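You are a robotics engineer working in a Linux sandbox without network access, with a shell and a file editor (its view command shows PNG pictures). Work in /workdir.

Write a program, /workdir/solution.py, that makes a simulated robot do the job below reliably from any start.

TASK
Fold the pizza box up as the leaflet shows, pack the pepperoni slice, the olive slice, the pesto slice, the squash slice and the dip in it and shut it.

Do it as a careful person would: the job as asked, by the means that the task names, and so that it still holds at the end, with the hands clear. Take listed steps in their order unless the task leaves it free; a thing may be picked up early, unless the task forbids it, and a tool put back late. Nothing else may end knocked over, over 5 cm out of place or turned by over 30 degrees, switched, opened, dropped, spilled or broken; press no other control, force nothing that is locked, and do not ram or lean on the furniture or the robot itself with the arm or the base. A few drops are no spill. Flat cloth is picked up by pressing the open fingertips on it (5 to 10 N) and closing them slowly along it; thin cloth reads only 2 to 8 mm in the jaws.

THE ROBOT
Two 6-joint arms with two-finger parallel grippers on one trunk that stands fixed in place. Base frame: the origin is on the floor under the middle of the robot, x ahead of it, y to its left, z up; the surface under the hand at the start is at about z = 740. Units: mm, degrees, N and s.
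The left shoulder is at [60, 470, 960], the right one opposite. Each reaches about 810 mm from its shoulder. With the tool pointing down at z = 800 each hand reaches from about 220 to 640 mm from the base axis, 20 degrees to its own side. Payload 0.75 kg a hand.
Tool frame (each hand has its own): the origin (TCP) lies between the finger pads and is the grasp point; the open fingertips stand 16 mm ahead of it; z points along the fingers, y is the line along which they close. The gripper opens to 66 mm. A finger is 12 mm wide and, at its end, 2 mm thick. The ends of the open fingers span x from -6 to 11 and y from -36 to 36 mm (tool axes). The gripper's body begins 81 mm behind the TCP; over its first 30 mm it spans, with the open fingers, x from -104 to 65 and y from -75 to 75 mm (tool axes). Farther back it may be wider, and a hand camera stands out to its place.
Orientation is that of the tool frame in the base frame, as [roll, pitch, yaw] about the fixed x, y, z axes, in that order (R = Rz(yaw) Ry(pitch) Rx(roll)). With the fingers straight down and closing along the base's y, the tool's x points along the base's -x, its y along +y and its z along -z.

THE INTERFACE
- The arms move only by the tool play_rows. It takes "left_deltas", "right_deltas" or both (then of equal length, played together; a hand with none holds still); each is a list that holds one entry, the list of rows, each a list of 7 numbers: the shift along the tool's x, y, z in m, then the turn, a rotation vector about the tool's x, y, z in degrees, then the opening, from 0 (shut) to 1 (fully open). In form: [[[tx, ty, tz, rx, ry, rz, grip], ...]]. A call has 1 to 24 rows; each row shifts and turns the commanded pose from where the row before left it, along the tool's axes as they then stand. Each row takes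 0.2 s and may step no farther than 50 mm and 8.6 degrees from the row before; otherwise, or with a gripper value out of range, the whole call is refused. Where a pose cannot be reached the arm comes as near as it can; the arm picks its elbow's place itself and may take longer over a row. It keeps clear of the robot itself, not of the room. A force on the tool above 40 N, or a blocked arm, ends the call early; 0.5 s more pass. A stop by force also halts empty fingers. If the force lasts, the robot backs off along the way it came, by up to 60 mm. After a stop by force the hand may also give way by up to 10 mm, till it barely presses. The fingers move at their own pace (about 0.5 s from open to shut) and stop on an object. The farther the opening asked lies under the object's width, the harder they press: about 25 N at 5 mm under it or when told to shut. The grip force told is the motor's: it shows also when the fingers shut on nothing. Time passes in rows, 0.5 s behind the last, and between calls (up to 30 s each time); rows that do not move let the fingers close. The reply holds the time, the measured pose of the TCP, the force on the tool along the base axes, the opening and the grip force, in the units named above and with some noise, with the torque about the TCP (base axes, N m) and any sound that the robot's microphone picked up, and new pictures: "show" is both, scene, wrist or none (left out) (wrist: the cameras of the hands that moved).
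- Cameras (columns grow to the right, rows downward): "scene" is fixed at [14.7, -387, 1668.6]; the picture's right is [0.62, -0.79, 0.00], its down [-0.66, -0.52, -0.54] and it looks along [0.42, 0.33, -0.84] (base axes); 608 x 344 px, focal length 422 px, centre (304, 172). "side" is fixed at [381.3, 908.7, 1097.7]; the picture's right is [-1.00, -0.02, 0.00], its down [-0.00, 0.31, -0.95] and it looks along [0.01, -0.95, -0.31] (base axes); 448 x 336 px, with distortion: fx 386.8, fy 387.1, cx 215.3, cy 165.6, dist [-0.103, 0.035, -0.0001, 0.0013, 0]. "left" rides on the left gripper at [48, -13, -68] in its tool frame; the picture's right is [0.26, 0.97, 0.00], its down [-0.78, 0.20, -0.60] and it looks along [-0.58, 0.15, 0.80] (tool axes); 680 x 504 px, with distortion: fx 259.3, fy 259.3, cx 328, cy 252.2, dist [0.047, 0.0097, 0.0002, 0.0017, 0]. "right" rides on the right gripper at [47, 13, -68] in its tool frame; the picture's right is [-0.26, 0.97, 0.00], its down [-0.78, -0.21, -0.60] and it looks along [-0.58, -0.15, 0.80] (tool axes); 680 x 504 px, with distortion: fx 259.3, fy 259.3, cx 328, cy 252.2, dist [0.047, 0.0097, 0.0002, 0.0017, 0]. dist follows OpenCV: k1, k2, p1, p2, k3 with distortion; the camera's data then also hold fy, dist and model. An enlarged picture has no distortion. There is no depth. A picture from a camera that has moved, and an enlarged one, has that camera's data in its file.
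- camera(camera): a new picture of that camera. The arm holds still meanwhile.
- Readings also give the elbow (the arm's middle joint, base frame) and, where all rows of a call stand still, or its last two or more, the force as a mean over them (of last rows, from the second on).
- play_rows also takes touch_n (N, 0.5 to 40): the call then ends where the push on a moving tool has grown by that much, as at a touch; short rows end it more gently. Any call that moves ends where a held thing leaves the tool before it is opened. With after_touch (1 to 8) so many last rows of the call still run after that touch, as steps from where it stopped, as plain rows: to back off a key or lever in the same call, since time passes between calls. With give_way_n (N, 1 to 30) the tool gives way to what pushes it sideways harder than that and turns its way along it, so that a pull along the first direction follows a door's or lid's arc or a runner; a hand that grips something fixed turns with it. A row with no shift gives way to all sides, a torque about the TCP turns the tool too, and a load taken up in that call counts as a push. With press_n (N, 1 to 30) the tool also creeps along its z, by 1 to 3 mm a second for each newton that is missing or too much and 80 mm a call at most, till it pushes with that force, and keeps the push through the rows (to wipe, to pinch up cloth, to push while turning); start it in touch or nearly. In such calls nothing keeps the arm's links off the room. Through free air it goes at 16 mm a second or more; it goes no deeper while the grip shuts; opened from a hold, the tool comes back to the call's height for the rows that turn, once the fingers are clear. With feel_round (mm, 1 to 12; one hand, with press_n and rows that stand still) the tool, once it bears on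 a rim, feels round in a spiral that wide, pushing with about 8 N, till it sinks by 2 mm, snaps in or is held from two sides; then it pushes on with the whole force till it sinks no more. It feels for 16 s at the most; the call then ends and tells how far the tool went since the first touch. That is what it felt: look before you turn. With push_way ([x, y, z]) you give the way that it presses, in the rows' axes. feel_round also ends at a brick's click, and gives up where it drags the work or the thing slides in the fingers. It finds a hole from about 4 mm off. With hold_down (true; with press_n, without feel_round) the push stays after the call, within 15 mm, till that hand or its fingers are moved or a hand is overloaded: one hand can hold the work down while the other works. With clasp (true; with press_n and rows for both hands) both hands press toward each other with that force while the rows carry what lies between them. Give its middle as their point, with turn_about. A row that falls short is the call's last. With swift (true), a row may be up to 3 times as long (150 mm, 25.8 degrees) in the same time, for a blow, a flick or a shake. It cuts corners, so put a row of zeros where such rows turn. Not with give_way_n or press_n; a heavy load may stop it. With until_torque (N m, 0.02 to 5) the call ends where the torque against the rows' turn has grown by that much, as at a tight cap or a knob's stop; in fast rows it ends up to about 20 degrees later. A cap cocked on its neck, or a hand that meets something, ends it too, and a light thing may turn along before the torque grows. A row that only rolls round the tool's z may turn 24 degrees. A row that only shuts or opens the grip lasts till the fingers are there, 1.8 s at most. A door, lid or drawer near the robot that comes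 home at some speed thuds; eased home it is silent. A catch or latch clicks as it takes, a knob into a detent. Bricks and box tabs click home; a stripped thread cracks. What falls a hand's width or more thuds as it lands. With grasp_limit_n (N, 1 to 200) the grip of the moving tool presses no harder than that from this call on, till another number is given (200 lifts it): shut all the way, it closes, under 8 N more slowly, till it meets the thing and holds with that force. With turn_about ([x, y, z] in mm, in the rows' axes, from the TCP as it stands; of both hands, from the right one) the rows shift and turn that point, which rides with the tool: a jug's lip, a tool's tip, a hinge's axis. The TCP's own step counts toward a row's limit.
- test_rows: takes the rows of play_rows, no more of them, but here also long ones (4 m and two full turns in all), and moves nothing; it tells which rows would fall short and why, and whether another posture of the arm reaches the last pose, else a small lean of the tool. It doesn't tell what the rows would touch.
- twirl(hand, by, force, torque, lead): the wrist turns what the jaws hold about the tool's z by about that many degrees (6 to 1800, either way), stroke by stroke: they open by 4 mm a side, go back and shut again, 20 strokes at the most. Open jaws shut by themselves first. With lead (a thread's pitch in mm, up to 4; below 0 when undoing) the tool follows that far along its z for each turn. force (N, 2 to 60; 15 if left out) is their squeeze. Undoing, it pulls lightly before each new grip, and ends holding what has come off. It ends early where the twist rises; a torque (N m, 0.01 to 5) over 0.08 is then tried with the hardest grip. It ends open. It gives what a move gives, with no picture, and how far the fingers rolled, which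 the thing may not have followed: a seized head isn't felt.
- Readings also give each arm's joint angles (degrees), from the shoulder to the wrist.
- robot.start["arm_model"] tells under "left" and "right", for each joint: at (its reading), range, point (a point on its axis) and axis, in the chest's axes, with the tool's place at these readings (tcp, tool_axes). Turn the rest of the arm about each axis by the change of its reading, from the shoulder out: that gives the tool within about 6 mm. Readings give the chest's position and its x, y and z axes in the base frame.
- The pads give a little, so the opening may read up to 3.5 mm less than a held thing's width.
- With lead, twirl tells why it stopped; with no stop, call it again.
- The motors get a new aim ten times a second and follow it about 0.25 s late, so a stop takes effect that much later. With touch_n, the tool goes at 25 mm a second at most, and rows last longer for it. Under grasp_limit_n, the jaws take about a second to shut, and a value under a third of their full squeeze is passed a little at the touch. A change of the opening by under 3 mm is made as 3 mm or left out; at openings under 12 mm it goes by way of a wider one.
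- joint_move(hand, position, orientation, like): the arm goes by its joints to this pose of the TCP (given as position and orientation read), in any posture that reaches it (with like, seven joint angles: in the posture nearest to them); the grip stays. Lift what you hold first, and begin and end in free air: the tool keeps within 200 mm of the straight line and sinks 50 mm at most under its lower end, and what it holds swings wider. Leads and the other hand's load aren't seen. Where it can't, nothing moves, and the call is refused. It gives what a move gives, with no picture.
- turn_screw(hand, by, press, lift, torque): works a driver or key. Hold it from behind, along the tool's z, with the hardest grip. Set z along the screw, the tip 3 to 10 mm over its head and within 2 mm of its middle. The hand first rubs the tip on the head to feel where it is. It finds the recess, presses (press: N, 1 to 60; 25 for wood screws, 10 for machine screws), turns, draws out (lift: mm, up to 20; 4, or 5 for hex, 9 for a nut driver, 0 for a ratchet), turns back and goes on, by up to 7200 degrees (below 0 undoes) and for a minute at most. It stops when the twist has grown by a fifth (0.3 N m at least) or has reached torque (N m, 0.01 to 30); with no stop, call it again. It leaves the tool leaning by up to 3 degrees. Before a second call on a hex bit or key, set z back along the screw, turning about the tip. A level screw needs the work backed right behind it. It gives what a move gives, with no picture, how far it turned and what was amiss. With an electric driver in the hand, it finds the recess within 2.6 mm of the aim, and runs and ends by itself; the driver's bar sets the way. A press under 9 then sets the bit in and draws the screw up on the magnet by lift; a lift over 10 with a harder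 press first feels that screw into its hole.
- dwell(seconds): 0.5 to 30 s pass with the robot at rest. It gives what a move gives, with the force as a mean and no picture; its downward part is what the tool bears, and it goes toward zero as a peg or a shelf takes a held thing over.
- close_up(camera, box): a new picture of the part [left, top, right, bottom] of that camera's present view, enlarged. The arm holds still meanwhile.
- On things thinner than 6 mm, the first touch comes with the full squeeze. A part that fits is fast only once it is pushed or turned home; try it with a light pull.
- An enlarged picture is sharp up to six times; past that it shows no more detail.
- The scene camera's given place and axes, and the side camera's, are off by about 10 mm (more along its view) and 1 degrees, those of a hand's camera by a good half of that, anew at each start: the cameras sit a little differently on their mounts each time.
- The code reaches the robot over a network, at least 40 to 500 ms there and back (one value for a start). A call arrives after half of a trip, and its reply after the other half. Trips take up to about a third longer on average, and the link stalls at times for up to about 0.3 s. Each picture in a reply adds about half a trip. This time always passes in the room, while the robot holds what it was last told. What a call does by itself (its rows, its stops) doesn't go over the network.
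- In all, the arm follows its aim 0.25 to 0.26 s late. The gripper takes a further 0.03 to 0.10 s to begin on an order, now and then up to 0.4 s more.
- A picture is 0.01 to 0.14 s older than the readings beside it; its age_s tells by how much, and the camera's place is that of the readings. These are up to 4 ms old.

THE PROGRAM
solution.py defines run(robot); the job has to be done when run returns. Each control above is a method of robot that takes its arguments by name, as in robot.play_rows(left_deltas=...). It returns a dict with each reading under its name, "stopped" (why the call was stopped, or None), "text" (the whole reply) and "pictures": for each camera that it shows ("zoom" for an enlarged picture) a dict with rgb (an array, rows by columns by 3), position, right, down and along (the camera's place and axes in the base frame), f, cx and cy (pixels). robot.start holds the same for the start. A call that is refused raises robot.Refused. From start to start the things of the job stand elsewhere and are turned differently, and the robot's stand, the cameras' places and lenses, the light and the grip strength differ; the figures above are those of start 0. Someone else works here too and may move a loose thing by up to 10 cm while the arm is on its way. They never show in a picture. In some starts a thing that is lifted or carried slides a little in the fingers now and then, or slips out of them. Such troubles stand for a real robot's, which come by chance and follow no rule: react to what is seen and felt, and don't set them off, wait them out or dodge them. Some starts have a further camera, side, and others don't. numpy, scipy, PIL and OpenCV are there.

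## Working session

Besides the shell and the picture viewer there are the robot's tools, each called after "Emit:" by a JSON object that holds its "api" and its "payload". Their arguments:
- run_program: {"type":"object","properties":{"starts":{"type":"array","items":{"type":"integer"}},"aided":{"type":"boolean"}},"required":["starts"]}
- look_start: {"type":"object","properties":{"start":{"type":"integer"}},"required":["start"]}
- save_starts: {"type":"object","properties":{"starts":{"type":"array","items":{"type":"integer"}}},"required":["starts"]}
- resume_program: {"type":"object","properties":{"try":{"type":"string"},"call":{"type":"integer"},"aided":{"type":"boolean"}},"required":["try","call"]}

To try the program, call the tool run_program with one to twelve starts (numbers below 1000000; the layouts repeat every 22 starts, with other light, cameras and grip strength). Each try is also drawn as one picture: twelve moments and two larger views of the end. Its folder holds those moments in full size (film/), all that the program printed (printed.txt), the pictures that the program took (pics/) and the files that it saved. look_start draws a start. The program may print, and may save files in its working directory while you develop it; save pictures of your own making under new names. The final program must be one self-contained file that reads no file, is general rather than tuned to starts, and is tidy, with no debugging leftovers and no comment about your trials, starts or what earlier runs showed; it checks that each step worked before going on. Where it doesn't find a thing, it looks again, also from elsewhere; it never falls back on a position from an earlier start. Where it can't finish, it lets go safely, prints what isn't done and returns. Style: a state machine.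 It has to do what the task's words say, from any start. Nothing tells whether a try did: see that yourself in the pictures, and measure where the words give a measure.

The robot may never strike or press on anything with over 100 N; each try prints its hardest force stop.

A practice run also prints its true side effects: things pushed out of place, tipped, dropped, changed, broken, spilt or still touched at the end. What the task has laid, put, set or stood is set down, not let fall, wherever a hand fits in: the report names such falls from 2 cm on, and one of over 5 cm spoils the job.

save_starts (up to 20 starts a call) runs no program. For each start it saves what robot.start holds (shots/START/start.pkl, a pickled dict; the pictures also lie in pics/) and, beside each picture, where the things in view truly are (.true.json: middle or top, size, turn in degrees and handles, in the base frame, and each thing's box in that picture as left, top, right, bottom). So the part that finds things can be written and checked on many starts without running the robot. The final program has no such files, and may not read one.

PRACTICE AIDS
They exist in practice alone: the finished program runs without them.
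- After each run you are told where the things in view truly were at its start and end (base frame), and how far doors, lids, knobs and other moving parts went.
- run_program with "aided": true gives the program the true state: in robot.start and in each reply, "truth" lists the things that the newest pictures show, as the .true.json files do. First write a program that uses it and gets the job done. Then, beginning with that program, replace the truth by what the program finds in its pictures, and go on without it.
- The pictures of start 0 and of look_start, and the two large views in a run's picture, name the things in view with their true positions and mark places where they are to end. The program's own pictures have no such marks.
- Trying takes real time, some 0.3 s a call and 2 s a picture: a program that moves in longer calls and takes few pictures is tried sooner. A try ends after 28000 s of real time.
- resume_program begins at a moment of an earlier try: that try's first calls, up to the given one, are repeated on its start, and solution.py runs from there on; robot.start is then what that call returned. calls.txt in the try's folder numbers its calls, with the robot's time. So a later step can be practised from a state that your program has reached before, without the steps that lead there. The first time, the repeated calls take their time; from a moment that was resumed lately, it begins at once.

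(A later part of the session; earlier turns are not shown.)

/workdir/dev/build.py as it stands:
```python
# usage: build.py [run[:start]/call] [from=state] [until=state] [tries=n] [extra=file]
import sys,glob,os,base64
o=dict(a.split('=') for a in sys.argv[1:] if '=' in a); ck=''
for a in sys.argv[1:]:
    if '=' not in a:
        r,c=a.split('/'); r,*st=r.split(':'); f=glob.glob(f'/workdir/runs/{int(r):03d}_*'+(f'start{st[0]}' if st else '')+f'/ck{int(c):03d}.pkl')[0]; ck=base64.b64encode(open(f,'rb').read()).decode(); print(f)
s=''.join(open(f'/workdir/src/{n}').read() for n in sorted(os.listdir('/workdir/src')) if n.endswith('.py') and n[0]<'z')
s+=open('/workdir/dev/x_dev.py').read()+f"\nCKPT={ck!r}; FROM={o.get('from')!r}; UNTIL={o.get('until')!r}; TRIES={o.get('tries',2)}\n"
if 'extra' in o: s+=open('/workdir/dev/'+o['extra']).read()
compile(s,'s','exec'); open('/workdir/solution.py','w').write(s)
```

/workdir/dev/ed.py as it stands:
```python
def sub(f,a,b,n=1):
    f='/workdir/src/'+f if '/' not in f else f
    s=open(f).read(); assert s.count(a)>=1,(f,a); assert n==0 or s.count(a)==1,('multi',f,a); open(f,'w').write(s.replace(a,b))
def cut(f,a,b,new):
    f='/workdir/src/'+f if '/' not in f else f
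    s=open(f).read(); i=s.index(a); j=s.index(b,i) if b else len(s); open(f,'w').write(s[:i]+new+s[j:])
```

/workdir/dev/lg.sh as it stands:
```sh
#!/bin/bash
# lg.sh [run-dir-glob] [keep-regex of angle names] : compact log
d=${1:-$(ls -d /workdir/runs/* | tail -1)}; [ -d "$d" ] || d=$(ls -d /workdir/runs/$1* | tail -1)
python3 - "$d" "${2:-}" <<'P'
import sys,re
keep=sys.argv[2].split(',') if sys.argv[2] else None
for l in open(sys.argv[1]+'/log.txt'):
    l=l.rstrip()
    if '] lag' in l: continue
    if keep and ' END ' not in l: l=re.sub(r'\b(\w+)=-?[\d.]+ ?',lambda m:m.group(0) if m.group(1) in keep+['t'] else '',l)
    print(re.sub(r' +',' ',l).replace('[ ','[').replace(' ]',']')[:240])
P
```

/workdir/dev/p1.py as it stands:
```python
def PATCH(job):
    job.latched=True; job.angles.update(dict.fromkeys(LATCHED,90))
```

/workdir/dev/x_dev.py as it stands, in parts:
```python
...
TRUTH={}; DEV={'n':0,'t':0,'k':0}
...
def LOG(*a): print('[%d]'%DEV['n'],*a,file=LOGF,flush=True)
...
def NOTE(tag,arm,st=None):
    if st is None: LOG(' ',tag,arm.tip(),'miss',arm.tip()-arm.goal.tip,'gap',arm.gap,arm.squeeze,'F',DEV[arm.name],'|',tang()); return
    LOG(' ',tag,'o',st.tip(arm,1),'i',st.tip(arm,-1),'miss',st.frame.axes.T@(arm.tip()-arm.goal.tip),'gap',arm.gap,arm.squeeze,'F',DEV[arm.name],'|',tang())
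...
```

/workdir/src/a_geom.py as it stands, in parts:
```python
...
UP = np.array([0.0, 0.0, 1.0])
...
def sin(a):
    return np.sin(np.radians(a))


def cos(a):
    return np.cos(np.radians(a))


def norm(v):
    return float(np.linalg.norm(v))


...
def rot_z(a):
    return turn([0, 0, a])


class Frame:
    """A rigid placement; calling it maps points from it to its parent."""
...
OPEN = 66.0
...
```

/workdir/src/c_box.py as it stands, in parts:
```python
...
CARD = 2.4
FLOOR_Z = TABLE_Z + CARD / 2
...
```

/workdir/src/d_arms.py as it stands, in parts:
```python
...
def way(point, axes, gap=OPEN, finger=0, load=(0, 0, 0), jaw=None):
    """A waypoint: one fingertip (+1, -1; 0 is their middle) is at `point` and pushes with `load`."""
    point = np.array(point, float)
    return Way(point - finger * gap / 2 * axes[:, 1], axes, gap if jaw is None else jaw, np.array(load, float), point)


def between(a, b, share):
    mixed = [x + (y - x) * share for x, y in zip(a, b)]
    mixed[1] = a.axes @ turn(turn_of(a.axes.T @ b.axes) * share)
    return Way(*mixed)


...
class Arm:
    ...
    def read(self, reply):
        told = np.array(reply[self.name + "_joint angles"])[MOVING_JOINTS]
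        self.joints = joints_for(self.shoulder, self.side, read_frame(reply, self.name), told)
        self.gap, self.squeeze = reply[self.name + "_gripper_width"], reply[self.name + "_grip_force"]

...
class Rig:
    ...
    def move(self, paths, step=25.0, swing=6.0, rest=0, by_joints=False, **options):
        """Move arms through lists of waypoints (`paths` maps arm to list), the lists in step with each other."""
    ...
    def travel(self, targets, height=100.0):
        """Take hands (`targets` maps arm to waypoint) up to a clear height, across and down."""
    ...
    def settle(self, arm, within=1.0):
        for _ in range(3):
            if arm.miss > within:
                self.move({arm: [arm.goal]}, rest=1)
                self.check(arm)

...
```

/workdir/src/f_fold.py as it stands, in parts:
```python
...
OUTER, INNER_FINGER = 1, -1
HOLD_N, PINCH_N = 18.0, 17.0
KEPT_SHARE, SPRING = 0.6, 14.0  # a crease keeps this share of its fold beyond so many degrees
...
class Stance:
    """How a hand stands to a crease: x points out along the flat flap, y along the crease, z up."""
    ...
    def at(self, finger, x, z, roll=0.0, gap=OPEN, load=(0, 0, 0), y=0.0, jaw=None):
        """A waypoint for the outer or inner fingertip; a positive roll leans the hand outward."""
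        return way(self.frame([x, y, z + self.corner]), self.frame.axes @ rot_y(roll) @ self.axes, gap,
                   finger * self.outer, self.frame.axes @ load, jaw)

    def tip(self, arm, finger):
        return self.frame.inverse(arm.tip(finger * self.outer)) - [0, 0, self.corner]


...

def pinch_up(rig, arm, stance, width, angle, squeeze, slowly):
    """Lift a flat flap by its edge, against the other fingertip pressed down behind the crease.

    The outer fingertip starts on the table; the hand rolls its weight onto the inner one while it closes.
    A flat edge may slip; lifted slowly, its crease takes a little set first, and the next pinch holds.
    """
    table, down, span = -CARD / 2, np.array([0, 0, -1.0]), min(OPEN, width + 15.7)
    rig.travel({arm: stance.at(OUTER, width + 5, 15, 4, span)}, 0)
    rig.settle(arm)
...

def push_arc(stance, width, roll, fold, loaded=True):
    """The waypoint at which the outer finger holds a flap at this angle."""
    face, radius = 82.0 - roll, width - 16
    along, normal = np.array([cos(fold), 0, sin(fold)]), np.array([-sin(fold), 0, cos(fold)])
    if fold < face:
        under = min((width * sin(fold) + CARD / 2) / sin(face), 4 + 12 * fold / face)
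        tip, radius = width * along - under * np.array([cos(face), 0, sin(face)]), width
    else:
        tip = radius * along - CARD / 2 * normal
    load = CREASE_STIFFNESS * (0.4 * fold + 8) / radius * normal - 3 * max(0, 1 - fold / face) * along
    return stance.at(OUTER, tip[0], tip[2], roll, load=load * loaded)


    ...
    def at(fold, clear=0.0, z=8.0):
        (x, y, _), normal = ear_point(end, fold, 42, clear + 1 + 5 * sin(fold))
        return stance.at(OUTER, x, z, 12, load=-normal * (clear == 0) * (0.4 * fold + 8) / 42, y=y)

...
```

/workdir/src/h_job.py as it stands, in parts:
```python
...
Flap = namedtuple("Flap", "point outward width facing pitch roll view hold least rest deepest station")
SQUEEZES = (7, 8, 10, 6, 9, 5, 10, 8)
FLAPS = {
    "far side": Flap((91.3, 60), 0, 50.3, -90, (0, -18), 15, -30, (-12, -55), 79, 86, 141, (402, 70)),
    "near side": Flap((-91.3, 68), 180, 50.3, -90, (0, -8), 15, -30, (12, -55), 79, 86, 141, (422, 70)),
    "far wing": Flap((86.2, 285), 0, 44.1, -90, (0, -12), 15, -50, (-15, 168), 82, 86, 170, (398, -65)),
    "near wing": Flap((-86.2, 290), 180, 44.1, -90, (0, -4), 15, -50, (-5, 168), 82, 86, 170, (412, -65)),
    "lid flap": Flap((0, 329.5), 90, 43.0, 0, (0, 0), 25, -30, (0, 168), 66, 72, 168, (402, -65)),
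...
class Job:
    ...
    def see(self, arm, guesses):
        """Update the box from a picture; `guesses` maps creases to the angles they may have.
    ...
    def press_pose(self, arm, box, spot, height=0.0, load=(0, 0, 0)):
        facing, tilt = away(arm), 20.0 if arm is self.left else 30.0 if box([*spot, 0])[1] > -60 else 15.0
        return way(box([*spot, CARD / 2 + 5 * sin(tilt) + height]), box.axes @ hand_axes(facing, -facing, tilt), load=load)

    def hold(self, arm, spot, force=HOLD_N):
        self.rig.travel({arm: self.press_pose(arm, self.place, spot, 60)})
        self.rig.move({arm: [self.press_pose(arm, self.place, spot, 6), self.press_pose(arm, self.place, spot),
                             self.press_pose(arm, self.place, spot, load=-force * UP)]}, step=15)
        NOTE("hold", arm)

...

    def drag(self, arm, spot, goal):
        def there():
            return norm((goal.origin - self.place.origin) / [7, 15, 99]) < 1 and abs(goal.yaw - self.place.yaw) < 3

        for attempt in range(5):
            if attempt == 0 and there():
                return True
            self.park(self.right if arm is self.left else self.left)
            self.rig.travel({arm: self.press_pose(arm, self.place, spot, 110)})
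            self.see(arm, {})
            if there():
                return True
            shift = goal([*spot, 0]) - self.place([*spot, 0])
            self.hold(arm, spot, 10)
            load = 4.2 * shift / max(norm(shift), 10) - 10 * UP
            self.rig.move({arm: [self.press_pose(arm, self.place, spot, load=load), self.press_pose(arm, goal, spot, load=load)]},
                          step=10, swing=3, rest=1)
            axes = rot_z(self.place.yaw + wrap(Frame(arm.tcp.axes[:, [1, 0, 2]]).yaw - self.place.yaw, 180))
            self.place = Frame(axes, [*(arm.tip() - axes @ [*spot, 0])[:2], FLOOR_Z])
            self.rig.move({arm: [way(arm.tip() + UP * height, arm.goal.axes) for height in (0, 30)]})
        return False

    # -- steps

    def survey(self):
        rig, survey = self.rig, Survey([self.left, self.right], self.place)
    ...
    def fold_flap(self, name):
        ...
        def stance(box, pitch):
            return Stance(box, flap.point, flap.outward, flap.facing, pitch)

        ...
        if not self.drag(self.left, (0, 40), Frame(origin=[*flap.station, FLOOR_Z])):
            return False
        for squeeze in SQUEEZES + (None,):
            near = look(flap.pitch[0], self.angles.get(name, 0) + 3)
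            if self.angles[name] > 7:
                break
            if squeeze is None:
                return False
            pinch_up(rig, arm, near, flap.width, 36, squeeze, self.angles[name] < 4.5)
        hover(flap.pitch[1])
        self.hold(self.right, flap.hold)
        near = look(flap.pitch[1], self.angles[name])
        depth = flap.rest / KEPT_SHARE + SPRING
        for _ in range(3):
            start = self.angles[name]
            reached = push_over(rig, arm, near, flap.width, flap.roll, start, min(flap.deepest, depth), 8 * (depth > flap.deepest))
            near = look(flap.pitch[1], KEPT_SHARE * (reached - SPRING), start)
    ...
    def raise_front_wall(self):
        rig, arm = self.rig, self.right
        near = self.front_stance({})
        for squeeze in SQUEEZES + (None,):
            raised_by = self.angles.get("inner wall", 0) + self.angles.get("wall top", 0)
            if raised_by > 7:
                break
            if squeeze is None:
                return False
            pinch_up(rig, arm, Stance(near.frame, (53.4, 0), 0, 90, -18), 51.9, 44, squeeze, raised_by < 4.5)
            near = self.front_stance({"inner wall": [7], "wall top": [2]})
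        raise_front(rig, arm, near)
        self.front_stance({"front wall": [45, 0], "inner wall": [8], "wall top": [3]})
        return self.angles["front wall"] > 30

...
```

```bash
cd /workdir/dev; cat > x3.py <<'E'
def exp(job):
    rig,arm,flap=job.rig,job.left,FLAPS['far wing']; width=flap.width
    def rep(stance):
        o,i=stance.tip(arm,1),stance.tip(arm,-1); a=TRUTH['far wing']['now']
        return '%.1f/%.1f/%.1f/%.0f/%.1f'%(a,width*sin(a)-(o[2]-i[2]),i[0],arm.squeeze,arm.gap)
    for v,squeeze,P,span,pitch,push in ((285,7,16,60,0,0),(250,7,16,60,0,0),(285,10,18,60,0,0),(285,7,16,60,-15,0),(285,7,16,60,0,4),(285,4,16,60,0,0),(285,7,16,66,0,0)):
        job.drag(arm,(0,40),Frame(rot_z(job.place.yaw),[*flap.station,FLOOR_Z])) if job.place.origin[0]>412 else 0
        rig.travel({arm: Stance(job.place,(86.2,v),flap.outward,flap.facing,0).at(0,flap.view,85)},85)
        stance=Stance(job.see(arm,{'far wing':[2]}),(86.2,v),flap.outward,flap.facing,pitch)
        table, down = -CARD / 2, np.array([0, 0, -1.0])
        rig.travel({arm: stance.at(OUTER, width + 5, 15, 4, span)}, 0); rig.settle(arm)
        path=[stance.at(OUTER, width + out, table, 3.5, span, force * down) for out, force in ((3.5, 0), (3.5, 4), (-1, 4),(-1,P))]
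        for k in range(1, 8):
            roll, jaw = 3.5 - 0.55 * k, span - 2.4 * k
            gap = max(jaw, span - 8)
            path.append(stance.at(OUTER, width - 2, max(table, CARD / 2 - gap * sin(roll)), roll, gap, P * down, jaw=jaw))
        rig.move({arm: path}, step=6, rest=1, grasp_limit_n=min(10,squeeze+2)); out=[rep(stance)]
        back, gap = arm.gap - width, arm.gap; x0=stance.tip(arm,-1)[0]
        for fold in (2,4,6,8,10):
            x, z = back + width * cos(fold), width * sin(fold); roll = -np.degrees(np.arctan2(z, x))
            rig.move({arm: [stance.at(INNER_FINGER, x0, CARD / 2, roll, np.hypot(x, z), P * down+[-push,0,0], jaw=gap - 12)]}, grasp_limit_n=squeeze); out.append(rep(stance))
            if TRUTH['far wing']['now']<2: break
        LOG('CASE',v,squeeze,P,span,pitch,push,' '.join(out))
        rig.move({arm: [stance.at(INNER_FINGER, -back, CARD / 2, roll, gap, jaw=arm.goal.jaw),
                    stance.at(INNER_FINGER, -back, 4, roll), stance.at(INNER_FINGER, -back, 35, roll / 2)]}, step=15, swing=8)
    return True
STATES={'exp':(exp,)}
E
python3 build.py 43/452 extra=x3.py from=exp
```

```text
/workdir/runs/043_start8/ck452.pkl
```

Emit:
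{"api": "resume_program", "payload": {"try": "043_start8", "call": 452, "aided": true}}

```text
start 8: the program ran to its end; ended at 1145 s after 82 calls; force stops 0; side effects: none; picture: runs/044_start8/film.png
truly, at the start (base frame, mm): pizza box middle [355.0, 49.0, 741.0], turned 3.0 degrees; pepperoni slice middle [326.0, -290.0, 759.0], turned -89.0 degrees; pizza box inside top [355.0, 50.0, 742.0], turned 3.0 degrees; olive slice middle [332.0, -380.0, 759.0], turned -88.0 degrees; pesto slice middle [434.0, -284.0, 759.0], turned -84.0 degrees; squash slice middle [440.0, -374.0, 759.0], turned -88.0 degrees; dip middle [539.0, -323.0, 760.0], turned -87.0 degrees; pizza box left front ear middle [245.0, -78.0, 741.0], turned to -0.0 degrees (shut 90.0, open 0.0); pizza box front wall middle [361.0, -72.0, 741.0], turned to -0.0 degrees (shut 90.0, open 0.0); pizza box left side middle [239.0, 44.0, 741.0], turned to 0.0 degrees (shut 90.0, open 0.0); pizza box wall top middle [362.0, -100.0, 741.0], turned to -0.0 degrees (shut 90.0, open 0.0); pizza box inner wall middle [363.0, -128.0, 741.0], turned to -0.0 degrees (shut 90.0, open 0.0); pizza box right front ear middle [477.0, -68.0, 741.0], turned to -0.0 degrees (shut 90.0, open 0.0); pizza box right side middle [472.0, 54.0, 741.0], turned to 0.0 degrees (shut 90.0, open 0.0); pizza box left back ear middle [234.0, 164.0, 741.0], turned to 0.0 degrees (shut 90.0, open 0.0); pizza box back wall middle [350.0, 170.0, 741.0], turned to -0.0 degrees (shut 90.0, open 0.0)
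truly, at the end (base frame, mm): pizza box middle [393.0, -76.0, 741.0], turned 1.0 degrees; pepperoni slice middle [326.0, -290.0, 759.0], turned -89.0 degrees; pizza box inside top [393.0, -74.0, 743.0], turned 1.0 degrees; olive slice middle [332.0, -380.0, 759.0], turned -88.0 degrees; pesto slice middle [434.0, -284.0, 759.0], turned -84.0 degrees; squash slice middle [440.0, -374.0, 759.0], turned -88.0 degrees; dip middle [539.0, -323.0, 760.0], turned -87.0 degrees; pizza box right lid wing middle [497.0, 167.0, 741.0], turned to 0.0 degrees (shut 90.0, open 0.0); pizza box lid middle [390.0, 162.0, 741.0], turned to 0.0 degrees (shut 90.0, open 0.0); pizza box lid flap middle [388.0, 274.0, 741.0], turned to 0.1 degrees (shut 90.0, open 0.0); pizza box right back ear middle [456.0, 21.0, 767.0], turned to 84.1 degrees (shut 90.0, open 0.0); pizza box back wall middle [392.0, 45.0, 741.0], turned to -0.0 degrees (shut 90.0, open 0.0); pizza box left lid wing middle [300.0, 164.0, 761.0], turned to 83.7 degrees (shut 90.0, open 0.0); serving board middle [434.0, -329.0, 745.0], turned -87.0 degrees; pizza box wall top middle [395.0, -169.0, 792.0], turned to 91.2 degrees (shut 90.0, open 0.0); pizza box left front ear middle [333.0, -170.0, 767.0], turned to 89.6 degrees (shut 90.0, open 0.0)
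truly, parts that move: pizza box left front ear turns from 90 (shut) to 0 (open) degrees: -0 at the start, -0 to 89.6 on the way, 89.6 at the end; pizza box front wall turns from 90 (shut) to 0 (open) degrees: -0 at the start, -0 to 89.4 on the way, 89.4 at the end; pizza box left side turns from 90 (shut) to 0 (open) degrees: 0 at the start, 0 to 89.4 on the way, 89.4 at the end; pizza box wall top turns from 90 (shut) to 0 (open) degrees: -0 at the start, -0 to 91.3 on the way, 91.2 at the end; pizza box inner wall turns from 90 (shut) to 0 (open) degrees: -0 at the start, -0 to 87.9 on the way, 87.9 at the end; pizza box right front ear turns from 90 (shut) to 0 (open) degrees: -0 at the start, -0 to -0 on the way, -0 at the end; pizza box right side turns from 90 (shut) to 0 (open) degrees: 0 at the start, 0 to 89.4 on the way, 89.3 at the end; pizza box left back ear turns from 90 (shut) to 0 (open) degrees: 0 at the start, 0 to 84.5 on the way, 84.5 at the end
calls 534 nbe=84.5 fbe=84.1 ns=89.4 fs=89.3 iw=87.9 wt=91.2 fw=89.4 ffe=89.6 nfe=89.6 ng=83.7
```

```bash
cd /workdir; dev/lg.sh "" | grep -v " see \| hold "
```

```text
[452] STATE exp t=1003
[463] CASE 285 7 16 60 0 0 2.5/2.3/-11.3/7/53.0 4.4/2.3/-11.2/8/53.0 6.7/2.4/-11.3/8/53.0 8.5/2.5/-11.3/7/52.9 10.7/2.5/-11.6/6/52.9 12.5/2.3/-11.3/6/52.7
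[475] CASE 250 7 16 60 0 0 2.4/2.2/-13.0/8/53.6 5.0/2.2/-12.9/8/53.6 6.7/2.3/-13.1/8/53.4 8.6/2.3/-12.9/8/53.4 10.7/2.3/-13.0/7/53.2 12.7/2.4/-12.9/7/53.0
[487] CASE 285 10 18 60 0 0 2.2/2.2/-13.0/8/53.7 4.7/2.3/-13.2/8/53.7 6.7/2.4/-13.1/8/53.6 8.6/2.4/-13.0/9/53.6 10.8/2.5/-13.2/9/53.4 12.8/2.5/-13.1/8/53.4
[498] CASE 285 7 16 60 -15 0 1.4/2.0/-12.9/7/50.8 3.9/2.1/-12.9/8/50.8 6.1/2.2/-13.1/7/50.7 8.0/2.2/-13.2/7/50.7 10.0/2.3/-13.3/6/50.7 12.1/2.4/-13.0/7/50.5
[511] CASE 285 7 16 60 0 4 2.0/2.3/-13.2/8/54.2 3.3/2.1/-16.4/7/53.9 5.1/2.1/-16.4/7/53.7 7.2/2.2/-18.1/7/53.7 9.1/2.2/-18.1/6/53.6 11.1/2.3/-18.0/6/53.6
[521] CASE 285 4 16 60 0 0 2.5/2.2/-13.3/8/54.1 4.7/2.1/-12.5/4/53.0 6.4/2.2/-12.7/3/53.0 8.3/2.1/-12.7/3/53.0 0.2/-4.5/-11.4/1/43.4
[533] CASE 285 7 16 66 0 0 2.4/2.4/-19.1/8/58.7 4.9/2.5/-19.2/8/58.7 6.6/2.6/-19.1/8/58.5 8.6/2.6/-19.1/8/58.5 10.7/2.6/-19.0/8/58.1 12.9/2.7/-19.3/7/58.1
[534] END exp True nbe=84.5 fbe=84.1 ns=89.4 fs=89.3 iw=87.9 wt=91.2 fw=89.4 ffe=89.6 nfe=89.6 ng=83.7 ([393.0, -76.0], 1.0, 0)
```

```bash
cd /workdir/dev; python3 - <<'E'
s=open('x3.py').read()
s=s.replace("""    rig,arm,flap=job.rig,job.left,FLAPS['far wing']; width=flap.width
""","    rig,arm=job.rig,job.left\n").replace("TRUTH['far wing']","TRUTH[name]").replace("{'far wing':[2]}","{name:[2]}").replace("(86.2,v)","flap.point")
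s=s.replace("for v,squeeze,P,span,pitch,push in ((285,7,16,60,0,0),(250,7,16,60,0,0),(285,10,18,60,0,0),(285,7,16,60,-15,0),(285,7,16,60,0,4),(285,4,16,60,0,0),(285,7,16,66,0,0)):",
"for name,squeeze,P,span,pitch,push in (('far wing',8,16,60,0,0),('far wing',8,16,66,0,0),('lid flap',8,16,66,0,0),('lid flap',10,16,60,0,0)):\n        flap=FLAPS[name]; width=flap.width; v=name")
s=s.replace("(2,4,6,8,10)","(4,8,10,11,12,13,14,15,16,18,20,24,28)")
open('x3.py','w').write(s)
E
python3 build.py 43/452 extra=x3.py from=exp
```

```text
/workdir/runs/043_start8/ck452.pkl
```

Emit:
{"api": "resume_program", "payload": {"try": "043_start8", "call": 452, "aided": true}}

```text
start 8: the program ran to its end; ended at 1092 s after 50 calls; force stops 0; side effects: none; picture: runs/045_start8/film.png
truly, at the start (base frame, mm): pizza box middle [355.0, 49.0, 741.0], turned 3.0 degrees; pepperoni slice middle [326.0, -290.0, 759.0], turned -89.0 degrees; pizza box inside top [355.0, 50.0, 742.0], turned 3.0 degrees; olive slice middle [332.0, -380.0, 759.0], turned -88.0 degrees; pesto slice middle [434.0, -284.0, 759.0], turned -84.0 degrees; squash slice middle [440.0, -374.0, 759.0], turned -88.0 degrees; dip middle [539.0, -323.0, 760.0], turned -87.0 degrees; pizza box left front ear middle [245.0, -78.0, 741.0], turned to -0.0 degrees (shut 90.0, open 0.0); pizza box front wall middle [361.0, -72.0, 741.0], turned to -0.0 degrees (shut 90.0, open 0.0); pizza box left side middle [239.0, 44.0, 741.0], turned to 0.0 degrees (shut 90.0, open 0.0); pizza box wall top middle [362.0, -100.0, 741.0], turned to -0.0 degrees (shut 90.0, open 0.0); pizza box inner wall middle [363.0, -128.0, 741.0], turned to -0.0 degrees (shut 90.0, open 0.0); pizza box right front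 ear middle [477.0, -68.0, 741.0], turned to -0.0 degrees (shut 90.0, open 0.0); pizza box right side middle [472.0, 54.0, 741.0], turned to 0.0 degrees (shut 90.0, open 0.0); pizza box left back ear middle [234.0, 164.0, 741.0], turned to 0.0 degrees (shut 90.0, open 0.0); pizza box back wall middle [350.0, 170.0, 741.0], turned to -0.0 degrees (shut 90.0, open 0.0)
truly, at the end (base frame, mm): pizza box middle [403.0, -75.0, 741.0], turned -3.0 degrees; pepperoni slice middle [326.0, -290.0, 759.0], turned -89.0 degrees; olive slice middle [332.0, -380.0, 759.0], turned -88.0 degrees; pesto slice middle [434.0, -284.0, 759.0], turned -84.0 degrees; squash slice middle [440.0, -374.0, 759.0], turned -88.0 degrees; dip middle [539.0, -323.0, 760.0], turned -87.0 degrees; pizza box lid flap middle [422.0, 274.0, 741.0], turned to 0.1 degrees (shut 90.0, open 0.0); pizza box lid middle [416.0, 162.0, 741.0], turned to 0.0 degrees (shut 90.0, open 0.0); pizza box left lid wing middle [327.0, 171.0, 761.0], turned to 83.8 degrees (shut 90.0, open 0.0); pizza box right lid wing middle [523.0, 160.0, 741.0], turned to 0.6 degrees (shut 90.0, open 0.0); serving board middle [434.0, -329.0, 745.0], turned -87.0 degrees; pizza box wall top middle [397.0, -168.0, 792.0], turned to 91.2 degrees (shut 90.0, open 0.0); pizza box back wall middle [409.0, 46.0, 741.0], turned to -0.0 degrees (shut 90.0, open 0.0); pizza box front wall middle [397.0, -171.0, 767.0], turned to 89.4 degrees (shut 90.0, open 0.0); pizza box inner wall middle [398.0, -164.0, 767.0], turned to 88.0 degrees (shut 90.0, open 0.0); pizza box right back ear middle [472.0, 17.0, 767.0], turned to 84.1 degrees (shut 90.0, open 0.0)
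truly, parts that move: pizza box left front ear turns from 90 (shut) to 0 (open) degrees: -0 at the start, -0 to 89.6 on the way, 89.6 at the end; pizza box front wall turns from 90 (shut) to 0 (open) degrees: -0 at the start, -0 to 89.4 on the way, 89.4 at the end; pizza box left side turns from 90 (shut) to 0 (open) degrees: 0 at the start, 0 to 89.4 on the way, 89.4 at the end; pizza box wall top turns from 90 (shut) to 0 (open) degrees: -0 at the start, -0 to 91.2 on the way, 91.2 at the end; pizza box inner wall turns from 90 (shut) to 0 (open) degrees: -0 at the start, -0 to 88 on the way, 88 at the end; pizza box right front ear turns from 90 (shut) to 0 (open) degrees: -0 at the start, -0 to -0 on the way, -0 at the end; pizza box right side turns from 90 (shut) to 0 (open) degrees: 0 at the start, 0 to 89.3 on the way, 89.3 at the end; pizza box left back ear turns from 90 (shut) to 0 (open) degrees: 0 at the start, 0 to 84.5 on the way, 84.5 at the end
calls 502 nbe=84.5 fbe=84.1 ns=89.4 fs=89.3 wt=91.2 fw=89.4 ng=83.8 iw=87.9 ffe=89.6 nfe=89.6
```

```bash
cd /workdir; grep CASE $(ls -d runs/* | tail -1)/log.txt
```

```text
[466] CASE far wing 8 16 60 0 0 2.1/2.1/-11.9/9/52.0 6.5/2.2/-12.0/8/52.0 10.7/2.5/-12.1/7/51.9 12.8/2.4/-12.0/8/51.7 13.5/2.5/-12.1/7/51.7 15.1/2.6/-12.1/7/51.5 0.1/-7.3/-10.8/0/41.3
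[479] CASE far wing 8 16 66 0 0 2.5/2.3/-18.8/8/60.2 6.9/2.5/-18.9/8/60.0 10.9/2.7/-18.9/7/59.7 12.7/2.6/-18.8/7/59.7 13.6/2.5/-18.8/6/59.7 0.6/-6.5/-17.9/1/49.5
[490] CASE lid flap 8 16 66 0 0 2.7/1.9/-14.3/8/56.1 7.0/2.0/-14.1/9/55.9 10.9/2.0/-14.0/8/55.8 12.9/2.1/-14.1/7/55.6 14.0/1.9/-14.2/6/55.6 0.1/-6.9/-13.4/0/45.1
[501] CASE lid flap 10 16 60 0 0 2.7/1.7/-8.1/8/50.0 6.6/1.8/-8.2/8/50.0 10.7/1.8/-8.0/8/49.6 0.1/-5.7/-7.7/1/39.1
```

```bash
cd /workdir/dev; cat > x3.py <<'E'
def exp(job):
    rig,arm=job.rig,job.left
    def rep(stance):
        o,i=stance.tip(arm,1),stance.tip(arm,-1); a=TRUTH[name]['now']
        return '%.1f/%.1f/%.0f'%(a,width*sin(a)-(o[2]-i[2]),arm.squeeze)
    G=((3,6,9),(6,3,1,0,-1)); U=((4,8,12),(16,),(20,),(24,),(28,32,36))
    for name,squeeze,P,span,pitch,plan in (('far wing',9,16,60,0,G),('far wing',9,16,60,0,U),('lid flap',14,18,60,0,((4,8),(11,),(13,),(15,),(17,),(12,8,4,1,0,-1))),('lid flap',9,16,60,0,U)):
        flap=FLAPS[name]; width=flap.width
        rig.travel({arm: Stance(job.place,flap.point,flap.outward,flap.facing,0).at(0,flap.view,85)},85)
        stance=Stance(job.see(arm,{name:[2]}),flap.point,flap.outward,flap.facing,pitch)
        table, down = -CARD / 2, np.array([0, 0, -1.0])
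        rig.travel({arm: stance.at(OUTER, width + 5, 15, 4, span)}, 0); rig.settle(arm); out=['pre %.1f'%TRUTH[name]['now']]
        path=[stance.at(OUTER, width + out, table, 3.5, span, force * down) for out, force in ((3.5, 0), (3.5, 4), (-1, 4),(-1,P))]
        for k in range(1, 8):
            roll, jaw = 3.5 - 0.55 * k, span - 2.4 * k
            gap = max(jaw, span - 8)
            path.append(stance.at(OUTER, width - 2, max(table, CARD / 2 - gap * sin(roll)), roll, gap, P * down, jaw=jaw))
        rig.move({arm: path}, step=6, rest=1, grasp_limit_n=10); out.append(rep(stance))
        back, gap = arm.gap - width, arm.gap; x0=stance.tip(arm,-1)[0]
        for folds in plan:
            path=[]
            for fold in folds:
                x, z = back + width * cos(fold), width * sin(fold); roll = -np.degrees(np.arctan2(z, x))
                path.append(stance.at(INNER_FINGER, x0, CARD / 2, roll, np.hypot(x, z), P * down, jaw=gap - 12))
            rig.move({arm: path}, grasp_limit_n=squeeze); out.append(rep(stance))
            if TRUTH[name]['now']<1: break
        rig.move({arm: [stance.at(INNER_FINGER, x0, CARD / 2, roll, gap, jaw=arm.goal.jaw),
                    stance.at(INNER_FINGER, x0, 4, roll), stance.at(INNER_FINGER, x0, 35, roll / 2)]}, step=15, swing=8)
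        LOG('CASE',name,squeeze,' '.join(out),'post',TRUTH[name]['now'])
    return True
STATES={'exp':(exp,)}
E
python3 build.py 43/452 extra=x3.py from=exp
```

```text
/workdir/runs/043_start8/ck452.pkl
```

Emit:
{"api": "resume_program", "payload": {"try": "043_start8", "call": 452, "aided": true}}

```text
start 8: the program ran to its end; ended at 1098 s after 50 calls; force stops 0; side effects: none; picture: runs/046_start8/film.png
truly, at the start (base frame, mm): pizza box middle [355.0, 49.0, 741.0], turned 3.0 degrees; pepperoni slice middle [326.0, -290.0, 759.0], turned -89.0 degrees; pizza box inside top [355.0, 50.0, 742.0], turned 3.0 degrees; olive slice middle [332.0, -380.0, 759.0], turned -88.0 degrees; pesto slice middle [434.0, -284.0, 759.0], turned -84.0 degrees; squash slice middle [440.0, -374.0, 759.0], turned -88.0 degrees; dip middle [539.0, -323.0, 760.0], turned -87.0 degrees; pizza box left front ear middle [245.0, -78.0, 741.0], turned to -0.0 degrees (shut 90.0, open 0.0); pizza box front wall middle [361.0, -72.0, 741.0], turned to -0.0 degrees (shut 90.0, open 0.0); pizza box left side middle [239.0, 44.0, 741.0], turned to 0.0 degrees (shut 90.0, open 0.0); pizza box wall top middle [362.0, -100.0, 741.0], turned to -0.0 degrees (shut 90.0, open 0.0); pizza box inner wall middle [363.0, -128.0, 741.0], turned to -0.0 degrees (shut 90.0, open 0.0); pizza box right front ear middle [477.0, -68.0, 741.0], turned to -0.0 degrees (shut 90.0, open 0.0); pizza box right side middle [472.0, 54.0, 741.0], turned to 0.0 degrees (shut 90.0, open 0.0); pizza box left back ear middle [234.0, 164.0, 741.0], turned to 0.0 degrees (shut 90.0, open 0.0); pizza box back wall middle [350.0, 170.0, 741.0], turned to -0.0 degrees (shut 90.0,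 open 0.0)
truly, at the end (base frame, mm): pizza box middle [399.0, -77.0, 741.0], turned -1.0 degrees; pepperoni slice middle [326.0, -290.0, 759.0], turned -89.0 degrees; olive slice middle [332.0, -380.0, 759.0], turned -88.0 degrees; pesto slice middle [434.0, -284.0, 759.0], turned -84.0 degrees; squash slice middle [440.0, -374.0, 759.0], turned -88.0 degrees; dip middle [539.0, -323.0, 760.0], turned -87.0 degrees; pizza box lid flap middle [408.0, 272.0, 747.0], turned to 17.0 degrees (shut 90.0, open 0.0); pizza box lid middle [405.0, 161.0, 741.0], turned to 0.0 degrees (shut 90.0, open 0.0); pizza box left lid wing middle [316.0, 166.0, 761.0], turned to 83.8 degrees (shut 90.0, open 0.0); pizza box right lid wing middle [512.0, 161.0, 744.0], turned to 9.2 degrees (shut 90.0, open 0.0); serving board middle [434.0, -329.0, 745.0], turned -87.0 degrees; pizza box wall top middle [396.0, -170.0, 792.0], turned to 91.2 degrees (shut 90.0, open 0.0); pizza box back wall middle [402.0, 44.0, 741.0], turned to -0.0 degrees (shut 90.0, open 0.0); pizza box front wall middle [396.0, -173.0, 767.0], turned to 89.4 degrees (shut 90.0, open 0.0); pizza box inner wall middle [396.0, -166.0, 767.0], turned to 88.0 degrees (shut 90.0, open 0.0); pizza box right back ear middle [465.0, 17.0, 767.0], turned to 84.1 degrees (shut 90.0, open 0.0)
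truly, parts that move: pizza box left front ear turns from 90 (shut) to 0 (open) degrees: -0 at the start, -0 to 89.6 on the way, 89.6 at the end; pizza box front wall turns from 90 (shut) to 0 (open) degrees: -0 at the start, -0 to 89.4 on the way, 89.4 at the end; pizza box left side turns from 90 (shut) to 0 (open) degrees: 0 at the start, 0 to 89.4 on the way, 89.4 at the end; pizza box wall top turns from 90 (shut) to 0 (open) degrees: -0 at the start, -0 to 91.2 on the way, 91.2 at the end; pizza box inner wall turns from 90 (shut) to 0 (open) degrees: -0 at the start, -0 to 88 on the way, 88 at the end; pizza box right front ear turns from 90 (shut) to 0 (open) degrees: -0 at the start, -0 to -0 on the way, -0 at the end; pizza box right side turns from 90 (shut) to 0 (open) degrees: 0 at the start, 0 to 89.3 on the way, 89.3 at the end; pizza box left back ear turns from 90 (shut) to 0 (open) degrees: 0 at the start, 0 to 84.5 on the way, 84.5 at the end
calls 502 nbe=84.5 fbe=84.1 ns=89.4 fs=89.3 wt=91.2 fw=89.4 ng=83.8 iw=87.9 ffe=89.6 nfe=89.6 fg=9.2 lf=17
```

```bash
cd /workdir; grep CASE $(ls -d runs/* | tail -1)/log.txt
```

```text
[463] CASE far wing 9 pre 0.1 2.3/2.1/8 11.8/2.5/8 1.3/2.0/8 post 1.2
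[475] CASE far wing 9 pre 1.2 4.0/3.3/10 16.7/3.7/8 20.6/3.8/7 24.8/3.9/7 29.4/4.3/5 9.2/-13.2/0 post 9.2
[489] CASE lid flap 14 pre 0.1 2.7/1.8/8 10.7/2.0/14 12.7/2.1/8 14.3/2.1/10 15.8/2.1/10 17.5/2.2/9 1.7/1.6/7 post 2.0
[502] CASE lid flap 9 pre 2.0 5.1/3.4/9 16.7/3.6/8 21.0/3.6/7 25.0/3.7/6 29.1/3.8/9 40.8/4.1/6 post 17.0
```

```bash
cd /workdir
cd dev; python3 - <<'E'
from ed import *
cut('f_fold.py','def pinch_up','def push_arc','''def pinch_up(rig, arm, stance, width, angle, squeeze):
    """Lift a flat flap by its edge, against the other fingertip pressed down behind the crease.

    The outer fingertip starts on the table; the hand rolls its weight onto the inner one while it closes.
    An edge that lies on the table slips early, so it is first lifted a little and eased down again:
    it then hovers, and the second pinch gets under it.
    """
    table, down, span = -CARD / 2, np.array([0, 0, -1.0]), min(OPEN, width + 16)
    rig.travel({arm: stance.at(OUTER, width + 5, 15, 4, span)}, 0)
    rig.settle(arm)
    for folds in ((3, 6, 8, 6, 3, 1, 0, -1), range(4, angle + 1, 4)):
        path = [stance.at(OUTER, width + out, table, 3.5, span, force * down)
                for out, force in ((3.5, 0), (3.5, 4), (-1, 4), (-1, PINCH_N))]
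        for k in range(1, 8):
            roll, jaw = 3.5 - 0.55 * k, span - 2.4 * k
            gap = max(jaw, span - 8)
            path.append(stance.at(OUTER, width - 2, max(table, CARD / 2 - gap * sin(roll)), roll, gap, PINCH_N * down, jaw=jaw))
        rig.move({arm: path}, step=6, rest=1, grasp_limit_n=10)
        NOTE("scan", arm, stance)
        pivot, gap = stance.tip(arm, INNER_FINGER)[0], arm.gap
        if arm.squeeze > 3:
            path = []
            for fold in folds:
                x, z = gap - width + width * cos(fold), width * sin(fold)
                roll = -np.degrees(np.arctan2(z, x))
                path.append(stance.at(INNER_FINGER, pivot, CARD / 2, roll, np.hypot(x, z), PINCH_N * down, jaw=gap - 12))
            rig.move({arm: path}, grasp_limit_n=squeeze)
            NOTE("pinch%d" % squeeze, arm, stance)
        rig.move({arm: [stance.at(INNER_FINGER, pivot, CARD / 2, roll, gap, jaw=arm.goal.jaw),
                        stance.at(INNER_FINGER, pivot, 4, roll, span), stance.at(INNER_FINGER, pivot, 5, roll, span)]})
    rig.move({arm: [stance.at(INNER_FINGER, pivot, 35, roll / 2)]}, step=15, swing=8)


''')
sub('f_fold.py','HOLD_N, PINCH_N = 18.0, 17.0','HOLD_N, PINCH_N = 18.0, 16.0')
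sub('h_job.py','SQUEEZES = (7, 8, 10, 6, 9, 5, 10, 8)','SQUEEZES = (10, 12, 8, 13, 10, 6)')
sub('h_job.py','36, squeeze, self.angles[name] < 4.5)','36, squeeze)')
sub('h_job.py','44, squeeze, raised_by < 4.5)','44, squeeze)')
cut('h_job.py','''            shift = goal([*spot, 0])''','''            axes = rot_z(self.place.yaw + wrap''','''            self.hold(arm, spot, 10)
            start, end = (self.press_pose(arm, box, spot, load=-10 * UP) for box in (self.place, goal))
            legs = 1 + int(np.clip(7 * abs(goal.yaw - self.place.yaw) - norm(end.tip - start.tip) + 25, 0, 280) // 35)
            stops = [between(start, end, k / legs) for k in range(legs + 1)]
            for k in range(1, legs):
                stops[k] = way(stops[k].tip + [0, 20 * (-1)**k, 0], stops[k].axes)
            path = []
            for a, b in zip(stops, stops[1:]):
                load = 4.2 * (b.tip - a.tip) / max(norm(b.tip - a.tip), 10) - 10 * UP
                path += [way(a.tip, a.axes, load=load), way(b.tip, b.axes, load=load)]
            self.rig.move({arm: path}, step=10, swing=3, rest=1)
''')
sub('h_job.py','''    def drag(self, arm, spot, goal):
''','''    def drag(self, arm, spot, goal):
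        """Slide the box to a place under pressed fingertips; it turns only while it slides, so turns go in a zigzag."""
''')
E
python3 build.py 43/452 extra=p1.py
```

```text
/workdir/runs/043_start8/ck452.pkl
```

Emit:
{"api": "resume_program", "payload": {"try": "043_start8", "call": 452, "aided": true}}

```text
start 8: the program ran to its end; ended at 1191 s after 82 calls; force stops 0; side effects: none; picture: runs/047_start8/film.png
truly, at the start (base frame, mm): pizza box middle [355.0, 49.0, 741.0], turned 3.0 degrees; pepperoni slice middle [326.0, -290.0, 759.0], turned -89.0 degrees; pizza box inside top [355.0, 50.0, 742.0], turned 3.0 degrees; olive slice middle [332.0, -380.0, 759.0], turned -88.0 degrees; pesto slice middle [434.0, -284.0, 759.0], turned -84.0 degrees; squash slice middle [440.0, -374.0, 759.0], turned -88.0 degrees; dip middle [539.0, -323.0, 760.0], turned -87.0 degrees; pizza box left front ear middle [245.0, -78.0, 741.0], turned to -0.0 degrees (shut 90.0, open 0.0); pizza box front wall middle [361.0, -72.0, 741.0], turned to -0.0 degrees (shut 90.0, open 0.0); pizza box left side middle [239.0, 44.0, 741.0], turned to 0.0 degrees (shut 90.0, open 0.0); pizza box wall top middle [362.0, -100.0, 741.0], turned to -0.0 degrees (shut 90.0, open 0.0); pizza box inner wall middle [363.0, -128.0, 741.0], turned to -0.0 degrees (shut 90.0, open 0.0); pizza box right front ear middle [477.0, -68.0, 741.0], turned to -0.0 degrees (shut 90.0, open 0.0); pizza box right side middle [472.0, 54.0, 741.0], turned to 0.0 degrees (shut 90.0, open 0.0); pizza box left back ear middle [234.0, 164.0, 741.0], turned to 0.0 degrees (shut 90.0, open 0.0); pizza box back wall middle [350.0, 170.0, 741.0], turned to -0.0 degrees (shut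 90.0, open 0.0)
truly, at the end (base frame, mm): pizza box middle [397.0, -78.0, 741.0], turned -1.0 degrees; pepperoni slice middle [326.0, -290.0, 759.0], turned -89.0 degrees; pizza box inside top [397.0, -77.0, 742.0], turned -1.0 degrees; olive slice middle [332.0, -380.0, 759.0], turned -88.0 degrees; pesto slice middle [434.0, -284.0, 759.0], turned -84.0 degrees; squash slice middle [440.0, -374.0, 759.0], turned -88.0 degrees; dip middle [539.0, -323.0, 760.0], turned -87.0 degrees; pizza box wall top middle [396.0, -171.0, 792.0], turned to 91.2 degrees (shut 90.0, open 0.0); pizza box inner wall middle [396.0, -168.0, 767.0], turned to 88.0 degrees (shut 90.0, open 0.0); pizza box front wall middle [396.0, -174.0, 767.0], turned to 89.4 degrees (shut 90.0, open 0.0); pizza box left front ear middle [334.0, -170.0, 767.0], turned to 89.6 degrees (shut 90.0, open 0.0); pizza box right side middle [489.0, -79.0, 767.0], turned to 89.3 degrees (shut 90.0, open 0.0); pizza box left side middle [306.0, -77.0, 767.0], turned to 89.3 degrees (shut 90.0, open 0.0); pizza box right back ear middle [462.0, 17.0, 767.0], turned to 84.1 degrees (shut 90.0, open 0.0); pizza box left back ear middle [334.0, 18.0, 767.0], turned to 84.5 degrees (shut 90.0, open 0.0); pizza box back wall middle [398.0, 43.0, 743.0], turned to 3.0 degrees (shut 90.0, open 0.0)
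truly, parts that move: pizza box left front ear turns from 90 (shut) to 0 (open) degrees: -0 at the start, -0 to 89.6 on the way, 89.6 at the end; pizza box front wall turns from 90 (shut) to 0 (open) degrees: -0 at the start, -0 to 89.4 on the way, 89.4 at the end; pizza box left side turns from 90 (shut) to 0 (open) degrees: 0 at the start, 0 to 89.4 on the way, 89.3 at the end; pizza box wall top turns from 90 (shut) to 0 (open) degrees: -0 at the start, -0 to 91.2 on the way, 91.2 at the end; pizza box inner wall turns from 90 (shut) to 0 (open) degrees: -0 at the start, -0 to 88 on the way, 88 at the end; pizza box right front ear turns from 90 (shut) to 0 (open) degrees: -0 at the start, -0 to -0 on the way, -0 at the end; pizza box right side turns from 90 (shut) to 0 (open) degrees: 0 at the start, 0 to 89.3 on the way, 89.3 at the end; pizza box left back ear turns from 90 (shut) to 0 (open) degrees: 0 at the start, 0 to 84.5 on the way, 84.5 at the end
FAILED back wall
calls 534 nbe=84.5 fbe=84.1 bw=3 ns=89.3 fs=89.3 wt=91.2 fw=89.4 lid=-3.1 ng=83.8 iw=88 ffe=89.6 nfe=89.6 fg=90.7 lf=73.6
```

```bash
cd /workdir; dev/lg.sh "" ng,fg,lf,bw,lid
```

```text
[452] STATE far wing t=1003
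[455] see l 101 105 [396. -64.6] -3.0 ng=86 fg=0 | T ([399.0, -67.0], -3.0, 0) ng=83.9
[458] scan o [41.8 1.6 -0.5] i [-11.1 1.5 -0.3] miss [-0.7 1.6 -1.7] gap 52.9 8.9 F [15. -8. 8.] | ng=83.9 fg=2.6
[459] pinch10 o [42.2 1.3 -1.2] i [-10.7 1.2 -0.5] miss [0.3 1.3 -1.7] gap 52.9 9.0 F [-17. 9. 25.] | ng=83.9 fg=1.9
[461] scan o [39.6 1.4 -0.5] i [-9.7 1.4 -0.1] miss [-1.1 1.4 -1.6] gap 49.3 9.1 F [14. -6. 7.] | ng=83.9 fg=3.4
[462] pinch10 o [25.4 0.6 20.2] i [-5.4 0.4 0.3] miss [-0.8 0.5 -3.9] gap 36.7 0.1 F [-1. -1. 11.] | ng=83.9 fg=10.8
[466] see l 93 97 [395.2 -64.7] -2.4 ng=86 fg=10 | T ([398.0, -67.0], -2.0, 0) ng=83.8 fg=10.8
[469] hold [387.4 99.3 743.2] miss [0.2 -4.4 -1.7] gap 66.0 0.2 F [1. 2. 19.] | ng=83.8 fg=10.8
[471] see l 89 91 [396. -65.3] -2.2 ng=86 fg=10 | T ([398.0, -68.0], -2.0, 0) ng=83.8 fg=10.8
[474] over 153 o [-26.3 -0.2 14.5] i [-89.9 0.3 32.] miss [-0.8 0.1 2.8] gap 66.0 0.1 F [6. -0. 4.] | ng=83.8 fg=149.3
[477] see l 89 91 [396.9 -66.3] -1.4 ng=86 fg=78 | T ([399.0, -69.0], -2.0, 0) ng=83.8 fg=77.5
[479] over 173 o [-30. -0.6 4.6] i [-93.1 -0. 22.2] miss [-2.3 -0.3 -1.5] gap 65.5 0.0 F [4. -0. 11.] | ng=83.8 fg=172
[482] see l 94 96 [396.9 -66.4] -1.4 ng=85 fg=91 | T ([399.0, -69.0], -2.0, 0) ng=83.8 fg=90.7
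[484] END far wing True nbe=84.5 fbe=84.1 ns=89.3 fs=89.3 wt=91.2 fw=89.4 ng=83.8 iw=87.9 ffe=89.6 nfe=89.6 fg=90.7 ([399.0, -68.0], -2.0, 0)
[484] STATE lid flap t=1078
[486] see l 64 64 [395.4 -66.] -1.6 ng=85 fg=91 lf=-2 | T ([399.0, -68.0], -2.0, 0) ng=83.8 fg=90.7
[490] scan o [42.5 0.8 0.6] i [-7.8 0.2 0.2] miss [1.9 0.5 -1.] gap 50.3 10.4 F [-9. 5. 18.] | ng=83.8 fg=90.7 lf=3.3
[491] pinch10 o [42.5 1. 0.2] i [-2.6 1.3 0.4] miss [2.5 1.1 -0.5] gap 45.1 7.6 F [9. -4. 7.] | ng=83.8 fg=90.7 lf=2.3
[493] scan o [39.8 0.5 0.1] i [-8.1 0. 0.] miss [0.3 0.3 -1.3] gap 47.9 10.4 F [-8. 4. 20.] | ng=83.8 fg=90.7 lf=3.5
[494] pinch10 o [30.4 -0.2 24.9] i [-7.7 -0.6 0.8] miss [-0.3 -0.4 -1.] gap 45.1 7.0 F [-10. 7. 24.] | ng=83.8 fg=90.7 lf=39.9
[498] see l 65 65 [395.6 -74.3] -1.9 ng=85 fg=92 lf=12 | T ([399.0, -77.0], -2.0, 0) ng=83.8 fg=90.7 lf=15.6
[501] hold [399.9 91.4 743.] miss [-1.3 -2.2 -1.9] gap 66.0 0.1 F [15. 20. 19.] | ng=83.8 fg=90.7 lf=15.6
[503] see l 58 58 [395.9 -76.3] -1.5 ng=85 fg=92 lf=13 | T ([399.0, -78.0], -2.0, 0) ng=83.8 fg=90.7 lf=15.6
[505] over 145 o [-25.3 0.1 19.2] i [-83.2 1.6 46.7] miss [-6.4 0.8 -1.3] gap 64.1 0.5 F [-6. 6. 5.] | ng=83.8 fg=90.7 lf=143.7
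[508] see l 61 61 [396.3 -76.2] -1.5 ng=85 fg=91 lf=75 | T ([399.0, -79.0], -1.0, 0) ng=83.8 fg=90.7 lf=74.5
[510] END lid flap True nbe=84.5 fbe=84.1 ns=89.3 fs=89.3 wt=91.2 fw=89.4 ng=83.8 iw=87.9 ffe=89.6 nfe=89.6 fg=90.7 lf=74.5 ([399.0, -79.0], -1.0, 0)
[510] STATE back wall t=1136
[513] hold [392.8 -106.9 742.4] miss [-2.7 -0.7 -1.3] gap 66.0 0.0 F [-1. -0. 13.] | ng=83.8 fg=90.7 lf=74.5
[514] see l 63 63 [397. -76.4] -1.4 ng=85 fg=91 lf=75 | T ([399.0, -79.0], -1.0, 0) ng=83.8 fg=90.7 lf=74.5
[517] gripped o [239.2 -1.1 18.9] i [237.6 -1.1 19.3] miss [-1.1 -1.1 -2.2] gap 1.7 14.1 F [-6. 3. 4.] | ng=83.8 fg=90.7 lf=75.5
[518] lifted o [180.9 2.9 157.2] i [179.3 2.9 156.6] miss [-1.2 2.9 -1.1] gap 1.7 14.2 F [-9. 8. -3.] | lid=11.5 ng=83.8 fg=90.7 lf=71.1
[521] see l 230 231 [394.9 -75.8] -0.8 ng=82 fg=90 lf=75 bw=-1 lid=1 | T ([398.0, -79.0], -1.0, 0) bw=2.3 
[522] END back wall False nbe=84.5 fbe=84.1 bw=2.3 ns=89.3 fs=89.3 wt=91.2 fw=89.4 lid=-2.8 ng=83.8 iw=88 ffe=89.6 nfe=89.6 fg=90.7 lf=74.5 ([398.0, -79.0], -1.0, 0)
[522] STATE back wall t=1163
[525] hold [392.6 -107. 742.3] miss [-1.9 -1.2 -1.4] gap 66.0 0.0 F [-3. -3. 15.] | lid=-2.8 fg=90.7 lf=74.5
[526] see l 64 66 [394.6 -76.2] -1.1 ng=82 fg=90 lf=75 bw=-1 lid=1 | T ([398.0, -79.0], -1.0, 0) lid=-2.8 ng=83.8 fg=90.7 lf=74.5
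[529] gripped o [240.3 -0. 18.8] i [238.4 -0. 19.3] miss [-0.2 -0. -2.2] gap 1.9 12.7 F [-7. 2. 2.] | lid=-2.8 ng=83.8 fg=90.7 lf=74.7
[530] lifted o [181.1 3. 157.4] i [179.3 3. 156.8] miss [-1.1 3. -0.9] gap 1.9 13.2 F [-9. 8. -4.] | lid=10.2 ng=83.8 fg=90.7 lf=70.8
[533] see l 260 263 [394.6 -74.6] -0.5 ng=80 fg=90 lf=74 bw=-1 lid=2 | T ([397.0, -78.0], -1.0, 0) bw=2.9 
[534] END back wall False nbe=84.5 fbe=84.1 bw=3 ns=89.3 fs=89.3 wt=91.2 fw=89.4 lid=-3.1 ng=83.8 iw=88 ffe=89.6 nfe=89.6 fg=90.7 lf=73.6 ([397.0, -78.0], -1.0, 0)
```

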